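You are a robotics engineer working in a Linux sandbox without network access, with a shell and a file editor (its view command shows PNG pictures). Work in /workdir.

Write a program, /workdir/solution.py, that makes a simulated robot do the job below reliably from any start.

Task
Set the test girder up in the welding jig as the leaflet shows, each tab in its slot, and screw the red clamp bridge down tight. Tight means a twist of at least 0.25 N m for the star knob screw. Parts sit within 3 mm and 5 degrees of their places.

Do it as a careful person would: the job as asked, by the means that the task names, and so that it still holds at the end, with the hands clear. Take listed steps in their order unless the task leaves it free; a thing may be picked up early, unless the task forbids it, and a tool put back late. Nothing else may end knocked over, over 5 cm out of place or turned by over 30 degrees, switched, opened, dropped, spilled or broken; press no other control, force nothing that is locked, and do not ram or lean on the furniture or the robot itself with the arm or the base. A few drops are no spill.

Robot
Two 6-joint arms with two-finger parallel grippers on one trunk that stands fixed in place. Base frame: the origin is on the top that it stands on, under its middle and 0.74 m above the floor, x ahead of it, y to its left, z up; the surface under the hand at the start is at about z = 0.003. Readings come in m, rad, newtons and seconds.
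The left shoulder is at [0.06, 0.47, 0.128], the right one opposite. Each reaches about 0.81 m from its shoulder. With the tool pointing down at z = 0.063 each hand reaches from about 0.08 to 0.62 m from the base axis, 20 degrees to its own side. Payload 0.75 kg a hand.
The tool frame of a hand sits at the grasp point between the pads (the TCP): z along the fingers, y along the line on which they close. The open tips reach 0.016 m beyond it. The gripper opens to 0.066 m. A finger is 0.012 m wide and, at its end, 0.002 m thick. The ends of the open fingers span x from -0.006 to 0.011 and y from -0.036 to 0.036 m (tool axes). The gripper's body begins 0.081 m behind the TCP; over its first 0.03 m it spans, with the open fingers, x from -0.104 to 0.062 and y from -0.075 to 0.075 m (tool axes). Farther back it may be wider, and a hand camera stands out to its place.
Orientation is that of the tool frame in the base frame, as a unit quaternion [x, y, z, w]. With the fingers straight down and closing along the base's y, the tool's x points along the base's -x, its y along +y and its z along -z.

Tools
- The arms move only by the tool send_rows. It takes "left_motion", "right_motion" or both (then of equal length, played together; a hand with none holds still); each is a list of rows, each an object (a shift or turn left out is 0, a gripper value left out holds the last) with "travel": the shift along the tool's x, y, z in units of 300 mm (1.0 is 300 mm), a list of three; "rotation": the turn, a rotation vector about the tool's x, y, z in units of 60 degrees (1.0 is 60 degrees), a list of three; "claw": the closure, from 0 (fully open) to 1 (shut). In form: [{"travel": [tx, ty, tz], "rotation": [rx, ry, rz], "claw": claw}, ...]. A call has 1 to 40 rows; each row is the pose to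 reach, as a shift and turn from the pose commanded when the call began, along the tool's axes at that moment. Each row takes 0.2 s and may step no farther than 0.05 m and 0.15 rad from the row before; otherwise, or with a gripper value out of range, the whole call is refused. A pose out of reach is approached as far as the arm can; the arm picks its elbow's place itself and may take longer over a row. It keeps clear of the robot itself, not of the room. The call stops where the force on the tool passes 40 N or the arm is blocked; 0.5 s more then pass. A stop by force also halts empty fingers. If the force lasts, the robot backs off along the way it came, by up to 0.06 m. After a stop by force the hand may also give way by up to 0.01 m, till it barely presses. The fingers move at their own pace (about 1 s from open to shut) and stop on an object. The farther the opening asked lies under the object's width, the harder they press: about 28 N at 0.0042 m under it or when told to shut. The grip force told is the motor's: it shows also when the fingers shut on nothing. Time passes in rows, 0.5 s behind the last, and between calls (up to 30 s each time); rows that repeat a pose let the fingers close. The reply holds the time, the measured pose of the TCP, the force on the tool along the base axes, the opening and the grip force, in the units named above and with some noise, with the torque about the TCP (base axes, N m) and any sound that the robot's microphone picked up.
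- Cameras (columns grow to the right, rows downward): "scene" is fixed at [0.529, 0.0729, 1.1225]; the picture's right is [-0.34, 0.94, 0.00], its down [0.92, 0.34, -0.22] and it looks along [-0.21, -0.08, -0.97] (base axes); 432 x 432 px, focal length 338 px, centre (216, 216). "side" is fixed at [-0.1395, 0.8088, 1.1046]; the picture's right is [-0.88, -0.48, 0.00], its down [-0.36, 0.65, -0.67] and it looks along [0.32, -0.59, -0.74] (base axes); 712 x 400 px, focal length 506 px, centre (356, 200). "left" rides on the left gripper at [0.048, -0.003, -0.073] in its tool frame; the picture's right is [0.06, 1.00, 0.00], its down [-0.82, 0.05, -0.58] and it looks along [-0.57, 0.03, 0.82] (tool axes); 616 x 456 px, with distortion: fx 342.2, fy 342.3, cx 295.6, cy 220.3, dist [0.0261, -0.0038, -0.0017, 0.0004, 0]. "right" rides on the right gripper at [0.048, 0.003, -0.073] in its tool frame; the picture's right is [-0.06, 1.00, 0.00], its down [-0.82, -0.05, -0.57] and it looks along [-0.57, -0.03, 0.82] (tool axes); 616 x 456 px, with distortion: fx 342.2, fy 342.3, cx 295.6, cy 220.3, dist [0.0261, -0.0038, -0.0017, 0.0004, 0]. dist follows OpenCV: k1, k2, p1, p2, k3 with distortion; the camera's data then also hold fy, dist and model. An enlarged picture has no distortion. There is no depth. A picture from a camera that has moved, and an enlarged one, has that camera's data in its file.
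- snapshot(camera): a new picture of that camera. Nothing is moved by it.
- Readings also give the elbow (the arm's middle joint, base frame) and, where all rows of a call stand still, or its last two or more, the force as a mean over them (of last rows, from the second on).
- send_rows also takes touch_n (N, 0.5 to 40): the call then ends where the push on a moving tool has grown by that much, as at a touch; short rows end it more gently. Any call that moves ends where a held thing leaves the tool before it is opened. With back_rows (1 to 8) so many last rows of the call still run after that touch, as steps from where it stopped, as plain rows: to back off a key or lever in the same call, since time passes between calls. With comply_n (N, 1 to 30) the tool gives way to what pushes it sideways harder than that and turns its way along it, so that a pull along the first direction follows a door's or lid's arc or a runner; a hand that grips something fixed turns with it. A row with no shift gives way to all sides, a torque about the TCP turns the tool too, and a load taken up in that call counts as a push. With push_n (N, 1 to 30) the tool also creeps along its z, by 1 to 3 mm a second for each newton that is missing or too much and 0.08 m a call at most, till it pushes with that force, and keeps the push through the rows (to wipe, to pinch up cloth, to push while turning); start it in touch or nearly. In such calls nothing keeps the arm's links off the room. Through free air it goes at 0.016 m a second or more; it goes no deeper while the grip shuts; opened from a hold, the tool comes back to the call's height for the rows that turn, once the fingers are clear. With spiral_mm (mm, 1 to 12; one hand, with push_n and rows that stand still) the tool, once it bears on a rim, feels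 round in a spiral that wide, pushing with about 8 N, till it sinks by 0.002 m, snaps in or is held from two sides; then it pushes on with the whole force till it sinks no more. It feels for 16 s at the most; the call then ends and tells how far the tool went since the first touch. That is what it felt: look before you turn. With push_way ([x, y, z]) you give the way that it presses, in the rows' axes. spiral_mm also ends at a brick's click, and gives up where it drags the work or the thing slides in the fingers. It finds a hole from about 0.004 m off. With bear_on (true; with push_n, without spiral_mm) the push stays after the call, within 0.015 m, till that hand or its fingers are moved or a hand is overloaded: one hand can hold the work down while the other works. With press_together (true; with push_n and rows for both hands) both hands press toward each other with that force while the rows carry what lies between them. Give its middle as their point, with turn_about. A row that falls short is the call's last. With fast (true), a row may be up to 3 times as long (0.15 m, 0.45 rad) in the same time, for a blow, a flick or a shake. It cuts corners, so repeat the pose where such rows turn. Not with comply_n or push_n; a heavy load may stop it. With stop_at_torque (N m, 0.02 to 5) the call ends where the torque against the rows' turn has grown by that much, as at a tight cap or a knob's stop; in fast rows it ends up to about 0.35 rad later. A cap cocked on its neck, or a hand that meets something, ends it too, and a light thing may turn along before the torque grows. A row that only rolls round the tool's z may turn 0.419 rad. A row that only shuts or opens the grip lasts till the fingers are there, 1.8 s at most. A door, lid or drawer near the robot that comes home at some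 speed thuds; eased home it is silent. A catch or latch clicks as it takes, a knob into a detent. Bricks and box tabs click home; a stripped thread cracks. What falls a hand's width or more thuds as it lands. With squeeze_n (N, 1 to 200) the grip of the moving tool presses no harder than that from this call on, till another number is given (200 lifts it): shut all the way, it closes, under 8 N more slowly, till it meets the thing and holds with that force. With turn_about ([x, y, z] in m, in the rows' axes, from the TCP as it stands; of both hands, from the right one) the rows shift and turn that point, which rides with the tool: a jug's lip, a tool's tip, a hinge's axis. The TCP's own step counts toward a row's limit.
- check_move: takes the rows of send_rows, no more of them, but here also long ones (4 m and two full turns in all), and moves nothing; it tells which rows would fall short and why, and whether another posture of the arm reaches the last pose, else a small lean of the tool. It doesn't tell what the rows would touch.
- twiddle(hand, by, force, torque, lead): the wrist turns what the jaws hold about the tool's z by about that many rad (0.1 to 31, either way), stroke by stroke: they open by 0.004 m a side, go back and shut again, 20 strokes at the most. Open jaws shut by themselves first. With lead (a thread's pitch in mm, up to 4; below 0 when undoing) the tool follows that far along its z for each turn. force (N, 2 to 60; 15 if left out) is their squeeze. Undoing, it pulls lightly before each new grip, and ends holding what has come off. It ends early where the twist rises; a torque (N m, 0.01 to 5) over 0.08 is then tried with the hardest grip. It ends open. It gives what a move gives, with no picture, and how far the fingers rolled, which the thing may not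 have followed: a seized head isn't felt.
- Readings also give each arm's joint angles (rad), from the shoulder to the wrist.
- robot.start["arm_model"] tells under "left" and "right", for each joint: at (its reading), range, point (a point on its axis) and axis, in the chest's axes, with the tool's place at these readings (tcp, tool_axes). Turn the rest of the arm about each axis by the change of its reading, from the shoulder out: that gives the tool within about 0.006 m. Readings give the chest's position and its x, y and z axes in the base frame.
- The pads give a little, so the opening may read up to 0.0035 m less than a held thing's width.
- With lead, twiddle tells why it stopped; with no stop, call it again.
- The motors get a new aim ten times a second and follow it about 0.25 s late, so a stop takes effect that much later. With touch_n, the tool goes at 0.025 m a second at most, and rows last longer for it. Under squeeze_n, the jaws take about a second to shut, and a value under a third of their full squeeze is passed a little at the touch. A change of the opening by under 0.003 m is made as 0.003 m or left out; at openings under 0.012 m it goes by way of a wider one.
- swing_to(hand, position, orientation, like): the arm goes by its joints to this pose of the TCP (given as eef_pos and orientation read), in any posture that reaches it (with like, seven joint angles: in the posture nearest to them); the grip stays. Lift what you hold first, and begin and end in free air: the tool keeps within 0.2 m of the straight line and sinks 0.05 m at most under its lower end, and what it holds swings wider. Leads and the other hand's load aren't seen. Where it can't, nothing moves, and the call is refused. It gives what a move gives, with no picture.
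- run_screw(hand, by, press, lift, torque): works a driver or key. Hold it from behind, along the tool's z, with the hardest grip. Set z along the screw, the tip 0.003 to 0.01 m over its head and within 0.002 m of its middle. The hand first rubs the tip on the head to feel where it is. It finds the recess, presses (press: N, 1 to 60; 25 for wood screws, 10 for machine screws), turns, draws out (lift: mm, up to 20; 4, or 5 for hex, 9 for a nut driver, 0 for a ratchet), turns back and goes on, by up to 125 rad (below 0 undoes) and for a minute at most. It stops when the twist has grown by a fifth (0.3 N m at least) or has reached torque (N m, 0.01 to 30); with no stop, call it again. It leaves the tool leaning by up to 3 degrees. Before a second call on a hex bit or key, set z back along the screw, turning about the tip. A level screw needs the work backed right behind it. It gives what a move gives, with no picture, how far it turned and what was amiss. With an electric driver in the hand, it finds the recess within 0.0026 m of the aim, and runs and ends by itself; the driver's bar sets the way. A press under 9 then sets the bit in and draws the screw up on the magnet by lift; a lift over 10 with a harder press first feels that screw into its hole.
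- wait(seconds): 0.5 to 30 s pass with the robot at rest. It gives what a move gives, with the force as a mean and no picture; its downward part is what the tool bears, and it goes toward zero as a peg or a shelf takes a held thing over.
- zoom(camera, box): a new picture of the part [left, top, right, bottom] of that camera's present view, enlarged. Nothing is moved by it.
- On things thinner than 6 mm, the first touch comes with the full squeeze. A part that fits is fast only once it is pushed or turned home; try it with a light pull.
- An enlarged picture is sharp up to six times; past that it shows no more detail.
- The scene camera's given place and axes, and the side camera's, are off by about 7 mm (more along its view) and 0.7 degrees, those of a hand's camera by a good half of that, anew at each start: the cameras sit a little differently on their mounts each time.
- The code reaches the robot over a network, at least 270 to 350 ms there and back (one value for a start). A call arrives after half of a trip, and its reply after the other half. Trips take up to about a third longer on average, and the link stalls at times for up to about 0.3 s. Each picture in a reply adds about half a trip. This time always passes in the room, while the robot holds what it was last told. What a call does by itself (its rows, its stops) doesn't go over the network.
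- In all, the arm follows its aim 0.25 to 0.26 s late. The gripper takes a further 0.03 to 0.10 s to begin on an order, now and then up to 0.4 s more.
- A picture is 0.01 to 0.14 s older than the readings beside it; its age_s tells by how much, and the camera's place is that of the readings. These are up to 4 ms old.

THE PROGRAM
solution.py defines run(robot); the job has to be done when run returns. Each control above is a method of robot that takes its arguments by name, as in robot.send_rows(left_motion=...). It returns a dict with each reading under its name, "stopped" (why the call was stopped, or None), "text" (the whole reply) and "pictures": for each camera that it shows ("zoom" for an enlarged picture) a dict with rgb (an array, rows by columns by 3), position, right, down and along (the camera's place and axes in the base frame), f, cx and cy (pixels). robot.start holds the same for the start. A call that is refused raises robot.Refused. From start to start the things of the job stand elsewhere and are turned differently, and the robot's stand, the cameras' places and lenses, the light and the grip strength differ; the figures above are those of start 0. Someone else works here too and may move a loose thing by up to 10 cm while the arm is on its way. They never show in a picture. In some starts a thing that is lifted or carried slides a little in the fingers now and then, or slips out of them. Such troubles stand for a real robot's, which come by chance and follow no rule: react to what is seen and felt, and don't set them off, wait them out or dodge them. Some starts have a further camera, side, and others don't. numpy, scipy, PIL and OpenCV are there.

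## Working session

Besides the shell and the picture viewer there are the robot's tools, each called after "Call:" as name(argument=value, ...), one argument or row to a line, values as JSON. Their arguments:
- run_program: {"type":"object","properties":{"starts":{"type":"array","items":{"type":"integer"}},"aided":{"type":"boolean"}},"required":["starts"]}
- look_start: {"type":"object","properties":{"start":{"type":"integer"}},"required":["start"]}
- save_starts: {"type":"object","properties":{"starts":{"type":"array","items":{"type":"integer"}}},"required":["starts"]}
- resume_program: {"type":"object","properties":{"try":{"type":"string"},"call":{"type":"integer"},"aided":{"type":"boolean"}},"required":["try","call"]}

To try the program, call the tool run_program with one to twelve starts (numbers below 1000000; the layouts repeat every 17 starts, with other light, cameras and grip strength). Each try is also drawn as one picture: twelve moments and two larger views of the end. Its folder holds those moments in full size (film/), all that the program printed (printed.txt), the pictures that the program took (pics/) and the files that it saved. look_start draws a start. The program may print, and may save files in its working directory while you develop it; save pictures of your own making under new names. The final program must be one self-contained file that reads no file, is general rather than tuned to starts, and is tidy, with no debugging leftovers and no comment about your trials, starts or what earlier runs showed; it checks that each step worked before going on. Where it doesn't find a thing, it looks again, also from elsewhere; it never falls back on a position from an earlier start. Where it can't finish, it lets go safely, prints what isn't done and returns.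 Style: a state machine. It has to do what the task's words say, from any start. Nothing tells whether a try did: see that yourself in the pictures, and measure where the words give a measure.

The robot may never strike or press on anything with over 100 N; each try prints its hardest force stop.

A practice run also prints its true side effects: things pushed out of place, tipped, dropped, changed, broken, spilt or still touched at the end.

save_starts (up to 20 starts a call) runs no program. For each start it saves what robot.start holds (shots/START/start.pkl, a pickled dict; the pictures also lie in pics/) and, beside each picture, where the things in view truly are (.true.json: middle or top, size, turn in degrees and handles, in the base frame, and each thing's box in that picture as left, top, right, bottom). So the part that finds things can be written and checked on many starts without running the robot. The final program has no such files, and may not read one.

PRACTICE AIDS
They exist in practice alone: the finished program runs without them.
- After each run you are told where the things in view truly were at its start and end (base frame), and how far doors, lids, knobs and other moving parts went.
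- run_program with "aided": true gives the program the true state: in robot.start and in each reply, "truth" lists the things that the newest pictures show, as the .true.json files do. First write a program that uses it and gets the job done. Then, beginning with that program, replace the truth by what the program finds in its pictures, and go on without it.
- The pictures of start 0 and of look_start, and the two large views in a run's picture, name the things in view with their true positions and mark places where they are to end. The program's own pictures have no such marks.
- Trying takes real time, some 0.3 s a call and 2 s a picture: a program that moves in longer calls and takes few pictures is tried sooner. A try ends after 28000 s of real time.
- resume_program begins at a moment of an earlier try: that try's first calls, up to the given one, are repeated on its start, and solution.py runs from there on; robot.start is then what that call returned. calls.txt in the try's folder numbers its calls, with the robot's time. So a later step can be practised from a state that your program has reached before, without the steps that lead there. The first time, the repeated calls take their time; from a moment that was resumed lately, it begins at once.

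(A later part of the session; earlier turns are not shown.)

```bash
cd /workdir; ls -la . src dev runs | head -120; wc -l src/*.py; cat src/a_geom.py src/b_shape.py
```

```text
.:
total 36
drwxr-xr-x  8 agent agent 4096 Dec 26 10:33 .
drwxr-xr-x 22 root  root  4096 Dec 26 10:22 ..
drwxr-xr-x  3 agent agent 4096 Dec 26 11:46 dev
drwxr-xr-x  2 agent agent 4096 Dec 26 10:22 pics
drwxr-xr-x 25 agent agent 4096 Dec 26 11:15 runs
drwxr-xr-x 19 agent agent 4096 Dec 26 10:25 shots
-rw-r--r--  1 agent agent 1434 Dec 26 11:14 solution.py
drwxr-xr-x  3 agent agent 4096 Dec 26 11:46 src
drwxr-xr-x  3 agent agent 4096 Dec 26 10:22 start0

dev:
total 41912
drwxr-xr-x 3 agent agent    4096 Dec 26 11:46 .
drwxr-xr-x 8 agent agent    4096 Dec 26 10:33 ..
-rw-r--r-- 1 agent agent   38199 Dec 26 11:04 D16.pkl
-rw-r--r-- 1 agent agent    1677 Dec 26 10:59 P1.pkl
-rw-r--r-- 1 agent agent    2196 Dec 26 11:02 P2.pkl
-rw-r--r-- 1 agent agent    3162 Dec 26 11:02 V2.pkl
-rw-r--r-- 1 agent agent    1402 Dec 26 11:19 V3.pkl
drwxr-xr-x 2 agent agent    4096 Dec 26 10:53 __pycache__
-rw-r--r-- 1 agent agent 1795975 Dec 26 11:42 a.png
-rw-r--r-- 1 agent agent 1489061 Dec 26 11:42 b.png
-rw-r--r-- 1 agent agent 3144755 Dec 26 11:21 c.png
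-rw-r--r-- 1 agent agent   96584 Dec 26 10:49 cal6.pkl
-rw-r--r-- 1 agent agent   83269 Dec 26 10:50 cal6b.pkl
-rw-r--r-- 1 agent agent     924 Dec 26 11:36 fx17.pkl
-rw-r--r-- 1 agent agent     924 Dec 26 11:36 fx18.pkl
-rw-r--r-- 1 agent agent     924 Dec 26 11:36 fx19.pkl
-rw-r--r-- 1 agent agent     924 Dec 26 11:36 fx20.pkl
-rw-r--r-- 1 agent agent     924 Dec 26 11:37 fx21.pkl
-rw-r--r-- 1 agent agent     924 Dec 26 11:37 fx22.pkl
-rw-r--r-- 1 agent agent     924 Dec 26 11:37 fx23.pkl
-rw-r--r-- 1 agent agent     924 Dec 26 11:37 fx24.pkl
-rw-r--r-- 1 agent agent     924 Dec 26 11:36 fx25.pkl
-rw-r--r-- 1 agent agent     924 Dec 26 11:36 fx26.pkl
-rw-r--r-- 1 agent agent     924 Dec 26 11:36 fx27.pkl
-rw-r--r-- 1 agent agent     924 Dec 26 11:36 fx28.pkl
-rw-r--r-- 1 agent agent     924 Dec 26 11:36 fx29.pkl
-rw-r--r-- 1 agent agent     924 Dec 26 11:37 fx30.pkl
-rw-r--r-- 1 agent agent     924 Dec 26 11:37 fx31.pkl
-rw-r--r-- 1 agent agent     924 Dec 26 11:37 fx32.pkl
-rw-r--r-- 1 agent agent 2057644 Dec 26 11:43 im17.png
-rw-r--r-- 1 agent agent 1906575 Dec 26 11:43 im18.png
-rw-r--r-- 1 agent agent 2356750 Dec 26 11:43 im19.png
-rw-r--r-- 1 agent agent 2340396 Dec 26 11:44 im20.png
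-rw-r--r-- 1 agent agent 2074918 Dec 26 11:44 im21.png
-rw-r--r-- 1 agent agent 2047554 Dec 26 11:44 im22.png
-rw-r--r-- 1 agent agent 1812357 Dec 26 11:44 im23.png
-rw-r--r-- 1 agent agent 1883359 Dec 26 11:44 im24.png
-rw-r--r-- 1 agent agent 1847442 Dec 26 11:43 im25.png
-rw-r--r-- 1 agent agent 2129927 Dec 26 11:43 im26.png
-rw-r--r-- 1 agent agent 1809903 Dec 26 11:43 im27.png
-rw-r--r-- 1 agent agent 2082426 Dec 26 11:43 im28.png
-rw-r--r-- 1 agent agent 1862498 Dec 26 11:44 im29.png
-rw-r--r-- 1 agent agent 1956511 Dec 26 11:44 im30.png
-rw-r--r-- 1 agent agent 1811993 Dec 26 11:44 im31.png
-rw-r--r-- 1 agent agent 2134823 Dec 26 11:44 im32.png
-rw-r--r-- 1 agent agent     599 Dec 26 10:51 kin3.pkl
-rw-r--r-- 1 agent agent 1300908 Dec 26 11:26 m1.png
-rw-r--r-- 1 agent agent 2483077 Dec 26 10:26 m2.png
-rw-r--r-- 1 agent agent    2728 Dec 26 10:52 mini.py
-rw-r--r-- 1 agent agent     771 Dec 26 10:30 mont.py
-rw-r--r-- 1 agent agent    2855 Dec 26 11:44 o1.txt
-rw-r--r-- 1 agent agent    2975 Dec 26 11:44 o2.txt
-rw-r--r-- 1 agent agent    1134 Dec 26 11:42 parts.py
-rw-r--r-- 1 agent agent    4160 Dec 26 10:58 pm.py
-rw-r--r-- 1 agent agent    3371 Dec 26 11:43 pt17.pkl
-rw-r--r-- 1 agent agent    3371 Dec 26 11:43 pt18.pkl
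-rw-r--r-- 1 agent agent    3371 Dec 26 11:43 pt19.pkl
-rw-r--r-- 1 agent agent    3371 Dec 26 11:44 pt20.pkl
-rw-r--r-- 1 agent agent    3207 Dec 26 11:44 pt21.pkl
-rw-r--r-- 1 agent agent    3371 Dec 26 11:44 pt22.pkl
-rw-r--r-- 1 agent agent    3371 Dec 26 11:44 pt23.pkl
-rw-r--r-- 1 agent agent    3371 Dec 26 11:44 pt24.pkl
-rw-r--r-- 1 agent agent    3371 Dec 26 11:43 pt25.pkl
-rw-r--r-- 1 agent agent    3371 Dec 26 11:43 pt26.pkl
-rw-r--r-- 1 agent agent    3371 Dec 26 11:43 pt27.pkl
-rw-r--r-- 1 agent agent    3371 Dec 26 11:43 pt28.pkl
-rw-r--r-- 1 agent agent    3371 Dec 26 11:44 pt29.pkl
-rw-r--r-- 1 agent agent    3371 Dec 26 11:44 pt30.pkl
-rw-r--r-- 1 agent agent    3371 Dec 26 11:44 pt31.pkl
-rw-r--r-- 1 agent agent    3371 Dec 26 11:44 pt32.pkl
-rw-r--r-- 1 agent agent    1646 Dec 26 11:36 scene.py
-rw-r--r-- 1 agent agent    1185 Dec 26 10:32 t1.py
-rw-r--r-- 1 agent agent    1284 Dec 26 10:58 t10.py
-rw-r--r-- 1 agent agent     379 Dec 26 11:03 t11.py
-rw-r--r-- 1 agent agent    1366 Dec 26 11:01 t12.py
-rw-r--r-- 1 agent agent     593 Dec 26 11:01 t13.py
-rw-r--r-- 1 agent agent     837 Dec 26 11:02 t14.py
-rw-r--r-- 1 agent agent    3270 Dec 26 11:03 t15.py
-rw-r--r-- 1 agent agent    1384 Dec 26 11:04 t16.py
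-rw-r--r-- 1 agent agent    1242 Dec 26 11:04 t17.py
-rw-r--r-- 1 agent agent     343 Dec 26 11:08 t18.py
-rw-r--r-- 1 agent agent     736 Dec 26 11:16 t19.py
-rw-r--r-- 1 agent agent     701 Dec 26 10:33 t2.py
-rw-r--r-- 1 agent agent    1050 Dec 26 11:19 t20.py
-rw-r--r-- 1 agent agent    1985 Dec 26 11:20 t21.py
-rw-r--r-- 1 agent agent     859 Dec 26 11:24 t22.py
-rw-r--r-- 1 agent agent     674 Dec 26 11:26 t23.py
-rw-r--r-- 1 agent agent     536 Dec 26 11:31 t24.py
-rw-r--r-- 1 agent agent    1446 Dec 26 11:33 t25.py
-rw-r--r-- 1 agent agent    1119 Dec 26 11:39 t26.py
-rw-r--r-- 1 agent agent     619 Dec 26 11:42 t27.py
-rw-r--r-- 1 agent agent     826 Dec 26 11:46 t28.py
-rw-r--r-- 1 agent agent     848 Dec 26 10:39 t3.py
-rw-r--r-- 1 agent agent     643 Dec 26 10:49 t4.py
-rw-r--r-- 1 agent agent    2069 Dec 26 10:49 t5.py
-rw-r--r-- 1 agent agent    1308 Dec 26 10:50 t6.py
-rw-r--r-- 1 agent agent    1798 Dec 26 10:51 t7.py
-rw-r--r-- 1 agent agent    1376 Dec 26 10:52 t8.py
-rw-r--r-- 1 agent agent     764 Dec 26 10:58 t9.py
-rw-r--r-- 1 agent agent    4740 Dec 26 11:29 util.py

runs:
total 100
drwxr-xr-x 25 agent agent 4096 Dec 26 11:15 .
drwxr-xr-x  8 agent agent 4096 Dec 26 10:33 ..
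drwxr-xr-x  3 agent agent 4096 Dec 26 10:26 002_start3
  164 src/a_geom.py
  195 src/b_shape.py
  270 src/c_models.py
  424 src/d_vision.py
  246 src/e_arm.py
  143 src/f_world.py
 1442 total
import itertools
import math

import cv2
import numpy as np
from scipy.spatial import ConvexHull
from scipy.spatial.transform import Rotation

MM = 1e-3
DEG = math.pi / 180
X, Y, Z = np.eye(3)
HANDS = ("left", "right")


class Trouble(Exception):
    """A step did not work; the message says what was noticed."""


# ---------------------------------------------------------------- poses

def rot(vector):
    return cv2.Rodrigues(np.array(vector, float))[0]


def rotvec(matrix):
    return Rotation.from_matrix(matrix).as_rotvec()


def pose(place=(0, 0, 0), turn=None):
    out = np.eye(4)
    out[:3, 3] = place
    if turn is not None:
        out[:3, :3] = turn
    return out


def yawed(place, yaw):
    return pose(place, rot(Z * yaw))


def inv(t):
    return pose(-t[:3, :3].T @ t[:3, 3], t[:3, :3].T)


def apply(t, points):
    return np.asarray(points) @ t[:3, :3].T + t[:3, 3]


def shifted(t, shift):
    return pose(t[:3, 3] + shift, t[:3, :3])


def nudged(t, step, pivot=None):
    """The pose turned by step[3:] about the pivot (its origin by default) and shifted by step[:3]."""
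    pivot = t[:3, 3] if pivot is None else pivot
    turn = rot(step[3:])
    return pose(pivot + step[:3] + turn @ (t[:3, 3] - pivot), turn @ t[:3, :3])


def gap(a, b):
    """The step that nudges pose a to pose b."""
    return np.r_[b[:3, 3] - a[:3, 3], rotvec(b[:3, :3] @ a[:3, :3].T)]


def blend(a, b, share):
    return nudged(a, gap(a, b) * share)


def norm(v):
    return float(np.linalg.norm(v))


def unit(v):
    return np.asarray(v, float) / max(norm(v), 1e-12)


def units(v):
    return v / np.maximum(np.linalg.norm(v, axis=-1, keepdims=True), 1e-12)


def angle(a, b):
    return math.atan2(norm(np.cross(a, b)), float(np.dot(a, b)))


def turn_between(a, b):
    axis = np.cross(a, b)
    if norm(axis) < 1e-9 and np.dot(a, b) < 0:
        axis = np.cross(a, X if abs(unit(a)[0]) < 0.9 else Y)
    return rot(unit(axis) * angle(a, b))


def axes_from(y, z):
    z = unit(z)
    x = unit(np.cross(y, z))
    return np.column_stack([x, np.cross(z, x), z])


def wrap(a):
    return (a + math.pi) % (2 * math.pi) - math.pi


# ---------------------------------------------------------------- arm kinematics

class Chain:
    """The six joints of one arm: waist, shoulder, elbow, forearm roll, wrist pitch, wrist roll."""

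    def __init__(self, model, chest):
        live = [i for i, axis in enumerate(model["axis"]) if any(axis)]
        points = np.array(model["point"])[live] + chest
        self.live = live
        self.range = np.array(model["range"])[live]
        self.mirror = np.where([1, 0, 0, 1, 0, 1], np.sign(model["axis"][0][2]), 1.0)
        self.shoulder = points[1]
        upper = points[2] - points[1]
        self.upper = norm(upper)
        self.crook = angle(upper, Z) * np.sign(upper @ np.cross(model["axis"][1], Z)) - model["at"][1]
        self.fore = norm(points[4] - points[2])
        self.hand = norm(np.array(model["tcp"]) + chest - points[4])

    def joints(self, reading):
        return np.array(reading)[self.live] * self.mirror

    def frames(self, q):
        """The tool's pose, and a point and the axis of each joint."""
        waist = rot(Z * q[0])
        elbow = self.shoulder + waist @ rot(Y * (q[1] + self.crook)) @ Z * self.upper
        fore = waist @ rot(Y * (q[1] + q[2]))
        wrist = elbow + fore[:, 2] * self.fore
        rolled = fore @ rot(Z * q[3])
        tool = rolled @ rot(Y * q[4]) @ rot(Z * q[5])
        points = np.array([self.shoulder, self.shoulder, elbow, wrist, wrist, wrist])
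        axes = np.array([Z, waist[:, 1], waist[:, 1], fore[:, 2], rolled[:, 1], tool[:, 2]])
        return pose(wrist + tool[:, 2] * self.hand, tool), points, axes

    def forward(self, q):
        return self.frames(q)[0]

    def jacobian(self, q):
        tool, points, axes = self.frames(q)
        return np.vstack([np.cross(axes, tool[:3, 3] - points).T, axes.T])

    def inverse(self, tool, near=None):
        """The joints for a tool pose, elbow up and wrist as in `near`; None where it is out of reach."""
        arm = tool[:3, 3] - tool[:3, 2] * self.hand - self.shoulder
        out, reach = math.hypot(arm[0], arm[1]), norm(arm)
        bend = (reach ** 2 - self.upper ** 2 - self.fore ** 2) / (2 * self.upper * self.fore)
        if abs(bend) >= 1:
            return None
        bend = math.acos(bend)
        lean = math.atan2(out, arm[2]) - math.atan2(self.fore * math.sin(bend), self.upper + self.fore * math.cos(bend))
        waist = math.atan2(arm[1], arm[0])
        w = (rot(Z * waist) @ rot(Y * (lean + bend))).T @ tool[:3, :3]
        pitch = math.atan2(math.hypot(w[0, 2], w[1, 2]), w[2, 2])
        roll, spin = math.atan2(w[1, 2], w[0, 2]), math.atan2(w[2, 1], -w[2, 0])
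        arm_joints = [waist, lean - self.crook, bend + self.crook]
        plain = np.array(arm_joints + [roll, pitch, spin])
        flipped = np.array(arm_joints + [wrap(roll + math.pi), -pitch, wrap(spin + math.pi)])
        if near is None or norm(plain - near) <= norm(flipped - near):
            return plain
        return flipped


def read_pose(reply, hand):
    return pose(reply[hand + "_eef_pos"], Rotation.from_quat(reply[hand + "_orientation"]).as_matrix())
from a_geom import *  # dev

# ---------------------------------------------------------------- shapes

PLAIN, YELLOW, GREEN, RED, BLACK, WOOD = range(6)


class Shape:
    """Convex solids, which hide and collide, and sampled edges, which are matched to pictures.

    Sizes are given in millimetres and kept in metres.
    """

    def __init__(self, paint=PLAIN, pitch=2.5):
        self.paint, self.pitch = paint, pitch
        self.solids, self.corners, self.samples, self.flanks, self.filling = [], [], [], [], []

    def solid(self, corners, paint=None):
        corners = np.array(corners, float) * MM
        if paint is None:
            self.filling += [corners.mean(0) + (corner - corners.mean(0)) * k for corner in corners for k in (0.4, 0.7)]
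        planes = np.unique(ConvexHull(corners).equations.round(7), axis=0)
        self.solids.append(planes)
        self.corners.append(corners)

    def add(self, points, tangent, face_a, face_b, inward, paint, weight):
        paint = self.paint if paint is None else paint
        parts = np.broadcast_arrays(np.array(points) * MM, tangent, face_a, face_b, inward)
        self.samples.append(np.hstack([*parts, np.tile([paint, weight], (len(points), 1))]))

    def edge(self, a, b, face_a, face_b, inward=None, paint=None, weight=1.0):
        a, b = np.array(a, float), np.array(b, float)
        count = max(2, round(norm(b - a) / self.pitch))
        share = (np.arange(count) + 0.5) / count
        inward = -unit(np.add(face_a, face_b)) if inward is None else inward
        self.add(a + share[:, None] * (b - a), unit(b - a), face_a, face_b, inward, paint, weight)

    def prism(self, outline, axis, low, high, paint=None, weight=1.0):
        """The edges of an anticlockwise outline drawn out along an axis."""
        u, v, w = np.roll(np.eye(3), -axis - 1, axis=0)
        ring = [p[0] * u + p[1] * v for p in outline]
        faces = [unit(np.cross(b - a, w)) for a, b in zip(ring, ring[1:] + ring[:1])]
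        for i, a in enumerate(ring):
            b = ring[(i + 1) % len(ring)]
            for level, cap in ((low, -w), (high, w)):
                self.edge(a + level * w, b + level * w, faces[i], cap, None, paint, weight)
            self.edge(a + low * w, a + high * w, faces[i], faces[i - 1], None, paint, weight)

    def box(self, xs, ys, zs, paint=None, weight=1.0):
        self.solid([(x, y, z) for x in xs for y in ys for z in zs])
        if weight:
            self.prism([(xs[0], ys[0]), (xs[1], ys[0]), (xs[1], ys[1]), (xs[0], ys[1])], 2, *zs, paint, weight)

    def slot(self, x, y, z, width, length, face=Z):
        ring = np.array([(x + i * width / 2, y + j * length / 2, z) for i, j in ((-1, -1), (1, -1), (1, 1), (-1, 1))])
        for a, b in zip(ring, np.roll(ring, -1, axis=0)):
            self.edge(a, b, face, face, unit(np.cross(Z, b - a)), PLAIN)

    def round(self, radius):
        count = max(12, round(2 * math.pi * radius / self.pitch))
        t = np.arange(count) * 2 * math.pi / count
        return np.column_stack([np.cos(t), np.sin(t), 0 * t])

    def mark(self, centre, radius, paint=PLAIN, inside=True, face=Z, weight=1.0):
        """A circle on a flat face, with the paint inside or outside it."""
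        out = self.round(radius)
        self.add(centre + out * radius, np.cross(Z, out), face, face, -out if inside else out, paint, weight)

    def lathe(self, profile, at=(0, 0), paint=None, weight=1.0):
        """A convex turned piece from (radius, z) pairs that run upward."""
        base = np.array([at[0], at[1], 0.0])
        t = np.arange(12) * math.pi / 6
        self.solid([base + (r * math.cos(a), r * math.sin(a), z) for r, z in profile for a in t], paint)
        if not weight:
            return
        slopes = [(0, -1)] + [unit((b[1] - a[1], a[0] - b[0])) for a, b in zip(profile, profile[1:])] + [(0, 1)]
        for (radius, z), below, above in zip(profile, slopes, slopes[1:]):
            out = self.round(radius)
            a, b = out * below[0] + Z * below[1], out * above[0] + Z * above[1]
            self.add(base + out * radius + Z * z, np.cross(Z, out), a, b, -units(a + b), paint, weight)
        for (r0, z0), (r1, z1) in zip(profile, profile[1:]):
            if r0 == r1:
                self.flanks.append((base * MM, r0 * MM, z0 * MM, z1 * MM, self.paint if paint is None else paint, weight))

    def done(self, grain=5):
        """Finish the shape; `cloud` covers its solids with points about a grain apart."""
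        cloud = []
        for corners in self.corners:
            for a, b, c in corners[ConvexHull(corners).simplices]:
                n = int(max(norm(b - a), norm(c - b), norm(a - c)) / (grain * MM)) + 1
                i, j = np.tril_indices(n + 1)
                cloud.append(a + np.outer(i - j, b - a) / n + np.outer(j, c - a) / n)
        cloud = np.vstack(cloud)
        thinned = cloud[np.unique(np.rint(cloud / (grain * MM)), axis=0, return_index=True)[1]]
        self.cloud = np.vstack([thinned] + self.corners)
        self.samples = np.vstack(self.samples) if self.samples else np.zeros((0, 17))
        self.planes = np.vstack(self.solids)
        self.starts = np.cumsum([0] + [len(s) for s in self.solids[:-1]])
        self.hull = np.vstack(self.corners)
        self.middle = (self.hull.min(0) + self.hull.max(0)) / 2
        self.half = np.ptp(self.hull, axis=0) / 2
        self.radius = np.linalg.norm(self.hull - self.middle, axis=1).max()
        return self

    def outline(self, eye):
        """Edge samples facing an eye given in the shape's frame: point, tangent, inward, paint, weight."""
        s = self.samples
        ray = units(eye - s[:, :3])
        a, b = (ray * s[:, 6:9]).sum(1), (ray * s[:, 9:12]).sum(1)
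        marking = (s[:, 6:9] * s[:, 9:12]).sum(1) > 0.999
        crease = (a > 0) & (b > 0) & ~marking
        keep = np.where(marking, a > 0.2, np.where(crease, np.minimum(a, b) > 0.15, np.maximum(a, b) > 0))
        rows = [np.column_stack([s[:, :6], s[:, 12:15], np.where(crease, PLAIN, s[:, 15]),
                                 s[:, 16] * np.where(crease, 0.05 if self.paint == BLACK else 0.6, 1.0)])[keep]]
        for base, radius, low, high, paint, weight in self.flanks:
            toward = (eye - base) * (1, 1, 0)
            if norm(toward) < radius * 1.2:
                continue
            count = max(2, round((high - low) / MM / self.pitch))
            levels = low + (np.arange(count) + 0.5) / count * (high - low)
            for side in (-1, 1):
                out = rot(Z * side * math.acos(radius / norm(toward))) @ unit(toward)
                rows.append(np.column_stack([base + out * radius + levels[:, None] * Z,
                                             np.tile(np.r_[Z, -out, paint, weight], (count, 1))]))
        return np.vstack(rows)

    def hides(self, eye, points, grown=-0.25 * MM):
        """Which of the points lie behind a solid, seen from the eye (both in the shape's frame)."""
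        start = self.planes[:, :3] @ eye + self.planes[:, 3] - grown
        slope = (points - eye) @ self.planes[:, :3].T
        t = -start / np.where(np.abs(slope) < 1e-12, 1e-12, slope)
        enter = np.maximum.reduceat(np.where(slope < 0, t, -np.inf), self.starts, axis=1)
        leave = np.minimum.reduceat(np.where(slope >= 0, t, np.inf), self.starts, axis=1)
        return (np.maximum(enter, 0) < np.minimum(leave, 1)).any(1)

    def distance(self, points, most):
        """About how far the nearest of the points is from a solid, up to `most`; below zero inside."""
        points = points[(np.abs(points - self.middle) < self.half + most).all(1)]
        if not len(points):
            return most
        beyond = points @ self.planes[:, :3].T + self.planes[:, 3]
        return min(most, float(np.maximum.reduceat(beyond, self.starts, axis=1).min()))


class Body:
    """A shape at a pose in the base frame."""

    def __init__(self, shape, at, name=""):
        self.shape, self.pose, self.name = shape, at, name

    @property
    def place(self):
        return self.pose[:3, 3]

    @property
    def middle(self):
        return apply(self.pose, self.shape.middle)

    def hides(self, eye, points, grown=-0.25 * MM):
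        rays = units(points - eye)
        away = self.middle - eye
        near = np.linalg.norm(np.cross(rays, away), axis=1) < self.shape.radius + abs(grown)
        out = np.zeros(len(points), bool)
        if near.any():
            back = inv(self.pose)
            out[near] = self.shape.hides(apply(back, eye), apply(back, points[near]), grown)
        return out

    @property
    def bottom(self):
        return float((self.shape.hull @ self.pose[2, :3]).min() + self.pose[2, 3])

    def distance(self, other, most):
        """About how far the two bodies are apart, up to `most`."""
        if norm(self.middle - other.middle) > self.shape.radius + other.shape.radius + most:
            return most
        across = inv(self.pose) @ other.pose
        if (np.abs(apply(across, other.shape.middle) - self.shape.middle)
                > self.shape.half + np.abs(across[:3, :3]) @ other.shape.half + most).any():
            return most
        small, large = sorted((self, other), key=lambda body: body.shape.radius)
        across = inv(large.pose) @ small.pose
        most = large.shape.distance(apply(across, small.shape.cloud), most)
        return small.shape.distance(apply(inv(across), large.shape.cloud), most)


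def room(movers, obstacles, most):
    """The least distance of some bodies from the obstacles and from the table, up to `most`."""
    places = np.array([body.middle for body in obstacles]).reshape(-1, 3)
    sizes = np.array([body.shape.radius for body in obstacles])
    for mover in movers:
        most = min(most, mover.bottom)
        for i in np.flatnonzero(np.linalg.norm(places - mover.middle, axis=1) < sizes + mover.shape.radius + most):
            most = mover.distance(obstacles[i], most)
    return most
```

```bash
cd /workdir; cat src/c_models.py
```

```text
from b_shape import *  # dev

# ---------------------------------------------------------------- the fixtures and the robot

JIG_TOP = 30 * MM
DISC_HOLES = [(0, 125), (50, 75), (-50, 75), (50, -75), (-50, -75), (0, -125)]
STUD_HOLE = (50, -125)
INSERTS = [(50, 0), (-50, 0)]
JIG_HOLES = [(x, y) for x in (-50, 0, 50) for y in range(-125, 126, 50)]
BLOCK_HOLES = [(x, y, 26) for x in (-151.7, -76.7) for y in (0, -75, -150)] + [(0, 0, 46)]
SCREW_HOLES = [(0, -75, 46), (0, -150, 46)]


def at(x=0, y=0, z=0, turn=None):
    """A pose from a place in millimetres."""
    return pose(np.array([x, y, z], float) * MM, turn)


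def jig_shape():
    s = Shape()
    s.box((-85, 85), (-160, 160), (-30, 0), weight=0)
    s.box((-30, 30), (-178, 178), (-30, -20), weight=0)
    s.slot(0, 0, 0, 170, 320)
    for hole in JIG_HOLES:
        paint = YELLOW if hole in DISC_HOLES else GREEN if hole == STUD_HOLE else PLAIN
        if paint:
            s.mark((*hole, 0.2), 13.05, paint)
            s.mark((*hole, 0.2), 8.1, paint, False)
        else:
            s.mark((*hole, 0), 7.85, weight=0.5)
    for hole in INSERTS:
        s.mark((*hole, 0.2), 9.05, YELLOW)
        s.mark((*hole, 0.2), 5, YELLOW, False)
    return s.done(8)


def rack_shape():
    s = Shape(PLAIN, 4)
    s.box((-36.5, 265.5), (-135.7, 135.7), (0, 4.5), WOOD, 1.5)
    for side in (-1, 1):
        s.box((-31, 120), sorted((side * 64.5, side * 76)), (4.5, 20), weight=0.3)
        s.box(sorted((159 + side * 3, 159 + side * 8.8)), (-91.6, 91.6), (4.5, 14.2), weight=0.3)
        for y in range(-113, 113, 45):
            wider = 0.5 * (y < -50)
            s.box((212.3, 239.7), sorted((y + side * (3 + wider), y + side * (8.7 + wider))), (4.5, 20), weight=0.3)
        for x in (-23.5, 135.3):
            s.mark((x, side * 123.3, 5.5), 6.2, WOOD, False, weight=2)
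    return s.done(8)


def block_shape():
    s = Shape(WOOD, 4)
    s.box((-185.5, -37.8), (-186.7, 36.7), (0, 26))
    s.box((-37.8, 32), (-186.7, 36.7), (0, 46))
    for hole in BLOCK_HOLES[:-1]:
        s.mark(hole, 8.3, weight=2)
    for hole in SCREW_HOLES:
        s.mark(hole, 5.2, weight=2)
    for y in (24.7, -174.6):
        s.mark((-113.7, y, 26.5), 6.3, WOOD, False)
    return s.done(8)


def leaflet_shape():
    """The tent card with its darkest pictures; the origin is the middle of its front foot."""
    s = Shape(PLAIN, 6)
    up = unit((150, 0, 261))
    face = np.cross(up, Y)
    s.solid([up * h + Y * y for h in (0, 301) for y in (-210, 210)] + [(205, y, 0) for y in (-210, 210)])
    for corners, paint, weight in ((((-210, 0), (-210, 301), (210, 301), (210, 0)), PLAIN, 0.7),
                                   (((-188, 12), (-188, 78), (-65, 78), (-65, 12)), BLACK, 3),
                                   (((124, 202), (108, 227), (176, 249), (196, 224)), BLACK, 2),
                                   (((-12, 12), (-32, 38), (62, 66), (85, 39)), BLACK, 1)):
        ring = [Y * y + up * h for y, h in corners]
        for a, b in zip(ring, ring[1:] + ring[:1]):
            s.edge(a, b, face, face, unit(np.cross(face, b - a)), paint, weight)
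    return s.done(25)


def boxes(*spans, grain=15):
    s = Shape()
    for span in spans:
        s.box(*span, weight=0)
    return s.done(grain)


def columns(*profiles):
    s = Shape()
    for profile in profiles:
        s.lathe(profile, weight=0)
    return s.done(20)


def finger_shape(side):
    """One finger, with the origin on its pad."""
    s = Shape(BLACK, 1.5)
    flip, face = np.array([1, side, 1]), unit((1, 0, -1))
    for a, b, inward in (((-0.96, -0.09, 15.82), (7, -0.05, 15.82), (0, 0, -1)),
                         ((-0.96, -0.09, 15.82), (-17.89, 4.68, -30), (1, 1, 0)),
                         ((8.92, 1.64, 15.82), (15.09, 15.04, -15), (-1, -1, 0))):
        s.edge(a * flip, b * flip, face, face, inward * flip)
    cuts = [((-1, 8.9), (0, 1.7), 15.8), ((-12.4, 15.1), (3.1, 15), -15), ((-24, 22), (5, 36), -81)]
    for pair in zip(cuts, cuts[1:]):
        s.solid([(x, side * y, z) for xs, ys, z in pair for x in xs for y in ys])
    return s.done(4)


JIG, RACK, BLOCK, LEAFLET = jig_shape(), rack_shape(), block_shape(), leaflet_shape()
FINGERS = {side: finger_shape(side) for side in (-1, 1)}
PALM = boxes(((-30, 62), (-75, 75), (-111, -81)), ((-104, -30), (-35, 35), (-140, -81)),
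             ((34, 66), (-22, 22), (-100, -74)), ((-45, 45), (-42, 42), (-225, -111)), grain=12)
FOREARM = boxes(((-30, 30), (-35, 35), (100, 300)), ((-42, 42), (-52, 52), (-40, 100)))
UPPER_ARM = boxes(((-65, 35), (-55, 55), (0, 330)))
ARM_BASE = columns([(108, 0), (108, 22)], [(72, 22), (72, 150)])
POLE = columns([(58, 0), (58, 60)], [(36, 60), (36, 650)])


# ---------------------------------------------------------------- the parts

class Grip:
    """A way to hold a part: the tool's pose in the part's frame, the width between the pads and a cost."""

    def __init__(self, tool, width, cost):
        self.tool, self.width, self.cost = tool, width, cost


class Kind:
    """A sort of part.

    `twins` map it onto itself, `rests` are the ways it can lie on a level top (a tilt, and the turn after which
    it looks the same), and `spot` is a point in its main colour.
    """

    def __init__(self, name, shape, spot, twins, rests):
        self.name, self.shape, self.spot = name, shape, np.array(spot) * MM
        self.twins, self.round, self.grips = twins, len(twins) > 8, []
        self.rests = []
        for tilt, period in rests:
            place = -tilt @ self.spot
            place[2] = -(shape.hull @ tilt[2]).min()
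            self.rests.append((pose(place, tilt), period * DEG))

    def hold(self, tips, closing, reaching, width, leans=(0,), cost=0.0, sunk=0.0):
        """Add grips with the fingertips down to the point `tips`, or `sunk` past it, leaning by so many degrees."""
        for sign in (1,) if self.round else (1, -1):
            for lean in sorted({side * lean for lean in leans for side in (1, -1)}):
                turn = axes_from(np.multiply(closing, sign), reaching) @ rot(Y * lean * DEG)
                place = np.array(tips, float) - turn @ (4, 0, 15.8 - sunk)
                if not sunk:
                    place -= unit(reaching) * 5 * abs(math.sin(lean * DEG))
                self.grips.append(Grip(at(*place, turn), width * MM, cost + (lean / 50) ** 2))
        return self


ROUND = [yawed((0, 0, 0), k * 15 * DEG) for k in range(24)]
TWOFOLD = [np.eye(4), yawed((0, 0, 0), math.pi)]
UPRIGHT = np.eye(3)
LEANS = (0, 10, 20, 30, 40, 50, 60)


def reversible(height):
    """The twins of a plate that is the same upside down."""
    return TWOFOLD + [twin @ at(z=height, turn=rot(Y * math.pi)) for twin in TWOFOLD]


def tipped(axis, degrees):
    return rot(axis * degrees * DEG)


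def disc_kind():
    s = Shape(YELLOW, 2)
    s.lathe([(20.6, 0), (21.4, 0.8), (21.4, 10.7), (18.4, 14)])
    s.lathe([(6, -20), (7.5, -18.5), (7.5, 0)], paint=PLAIN)
    s.mark((0, 0, 14), 5.85, YELLOW, False)
    rests = [(UPRIGHT, 0), (tipped(Y, 54), 360), (tipped(Y, 90), 360), (tipped(Y, 180), 0)]
    kind = Kind("stop disc", s.done(), (0, 0, 7), ROUND, rests)
    kind.hold((0, 0, 2.2), Y, -Z, 42.8, LEANS)
    return kind.hold((0, 0, 6), Y, -Z, 42.8, (75, 90, 110, 130, 150, 180), 1, sunk=4)


def stud_kind():
    s = Shape(YELLOW, 2)
    s.lathe([(6, -20), (7.5, -18.5), (7.5, 0)])
    s.lathe([(13, 0), (13, 6)])
    s.lathe([(7.9, 6), (7.9, 26)])
    s.lathe([(11.9, 26), (11.9, 42), (9.9, 44)])
    s.mark((0, 0, 44), 7.85, GREEN)
    rests = [(UPRIGHT, 0), (tipped(Y, 92), 360), (tipped(Y, 180), 0)]
    kind = Kind("brass stud", s.done(), (0, 0, 34), ROUND, rests)
    return kind.hold((0, 0, 34), Y, -Z, 23.8, LEANS + (75, 90, 110, 130, 150, 180), sunk=5)


def flange_kind(name, slots):
    s = Shape()
    s.box((-28, 28), (-103, 103), (0, 6))
    for x, y, width, length in slots:
        s.slot(x, y, 6, width, length)
        s.slot(x, y, 0, width, length, -Z)
    kind = Kind(name, s.done(), (0, 0, 3), reversible(6), [(UPRIGHT, 180)])
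    return kind.hold((0, 0, 0.7), X, -Z, 56, (0,)).hold((0, 0, 0.2), X, -Z, 56, LEANS[1:5])


def plate_shape(width, height, thick, tabs, tab, both_ends=False):
    """An upright plate across y, with the origin in the middle of the edge that it stands on."""
    s = Shape(PLAIN, 2)
    s.box((-width / 2, width / 2), (-thick / 2, thick / 2), (0, height))
    for x in tabs:
        for span in [(-5.5, 0)] + [(height, height + 5.5)] * both_ends:
            s.box((x - tab / 2, x + tab / 2), (-thick / 2, thick / 2), span, weight=0.5)
    return s.done()


def web_kind():
    shape = plate_shape(185, 60, 5, (-45, 45), 20, True)
    kind = Kind("web", shape, (0, 0, 30), reversible(60), [(UPRIGHT, 180), (tipped(X, 90), 180)])
    kind.hold((0, 0, 42), Y, -Z, 5, LEANS[:5])
    return kind.hold((0, -2, 30), Z, Y, 60, (0,), 2)


def small_plate_kind(name, width, height, thick, tab):
    shape = plate_shape(width, height, thick, (0,), tab)
    kind = Kind(name, shape, (0, 0, height / 2), TWOFOLD, [(UPRIGHT, 180), (tipped(X, 90), 360)])
    kind.hold((0, 0, height - 16), Y, -Z, thick, LEANS[:5], 0.3 * (width > 40))
    kind.hold((0, 0, height - 16), X, -Z, width, LEANS[:6], 0.5 * (width < 40))
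    for side in (-1, 1):
        kind.hold((0, side * (thick / 2 - 0.5), height - 22), X, Y * side, width, (0, 30, 45), 2)
    return kind


def bridge_kind():
    s = Shape(RED)
    s.box((-74, 74), (-12, 12), (72, 85))
    for side in (-1, 1):
        s.box(sorted((side * 64, side * 74)), (-12, 12), (0, 72))
        s.box(sorted((side * 28.7, side * 41)), (-12, 12), (67, 72), weight=0.5)
        s.mark((side * 50, 0, 85), 5.5, RED, False)
        s.mark((side * 50, 0, 72), 5.5, RED, False, -Z)
    rests = [(UPRIGHT, 180), (tipped(X, 90), 360), (tipped(X, 180), 180)]
    kind = Kind("clamp bridge", s.done(), (0, 0, 78.5), TWOFOLD, rests)
    kind.hold((0, 0, 74.5), Y, -Z, 24, LEANS)
    kind.hold((0, 0, 78.5), Y, -Z, 24, (75, 180), 2, sunk=4)
    kind.hold((0, 0, 78.5), Z, Y, 13, (0, 20, 40), 2, sunk=8)
    kind.hold((20, 0, 74.5), Y, -Z, 24, LEANS, 2)
    return kind.hold((69, 0, 56), X, -Z, 10, (40, 50, 60, 75, 90, 110, 135), 4, sunk=8)


def screw_kind():
    s = Shape(BLACK, 2)
    s.lathe([(3.8, -96), (4.75, -95), (4.75, 0)], paint=PLAIN, weight=0.8)
    s.lathe([(10, 0), (10, 12)])
    s.lathe([(18, 12), (19.5, 13.5), (19.5, 25.5), (17.5, 28)], weight=1.2)
    rests = [(tipped(Y, 82.4), 360), (tipped(Y, 180), 0)]
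    kind = Kind("star knob screw", s.done(), (0, 0, 20), ROUND, rests)
    kind.hold((0, 0, 20), Y, -Z, 38, (0, 20, 30, 40, 50, 60, 70, 82), sunk=7)
    return kind.hold((0, 0, -20), Y, -Z, 9.5, (70, 82, 95, 110, 130), 2, sunk=4)


WEB_SLOTS = [(0, side * 45, 5.5, 20.7) for side in (-1, 1)]
END_SLOTS = [(0, side * 96, 30.8, 6.6) for side in (-1, 1)]
STIFFENER_SLOTS = [(x, y, 12.6, 5.5) for x in (15.5, -15.5) for y in (-28, 28)]

DISC, STUD, WEB, BRIDGE, SCREW = disc_kind(), stud_kind(), web_kind(), bridge_kind(), screw_kind()
BOTTOM_FLANGE = flange_kind("bottom flange", WEB_SLOTS + END_SLOTS + STIFFENER_SLOTS)
TOP_FLANGE = flange_kind("top flange", WEB_SLOTS)
STIFFENER = small_plate_kind("stiffener", 24, 59, 5, 12)
END_PLATE = small_plate_kind("end plate", 56, 60, 6, 30)

ALONG = tipped(Z, 90)
RACK_PLACES = ([(BOTTOM_FLANGE, at(0, 0, 20)), (TOP_FLANGE, at(89.5, 0, 20)), (WEB, at(159, 0, 10, ALONG))]
               + [(END_PLATE if y < -50 else STIFFENER, at(226, y, 10)) for y in range(-113, 113, 45)])
```

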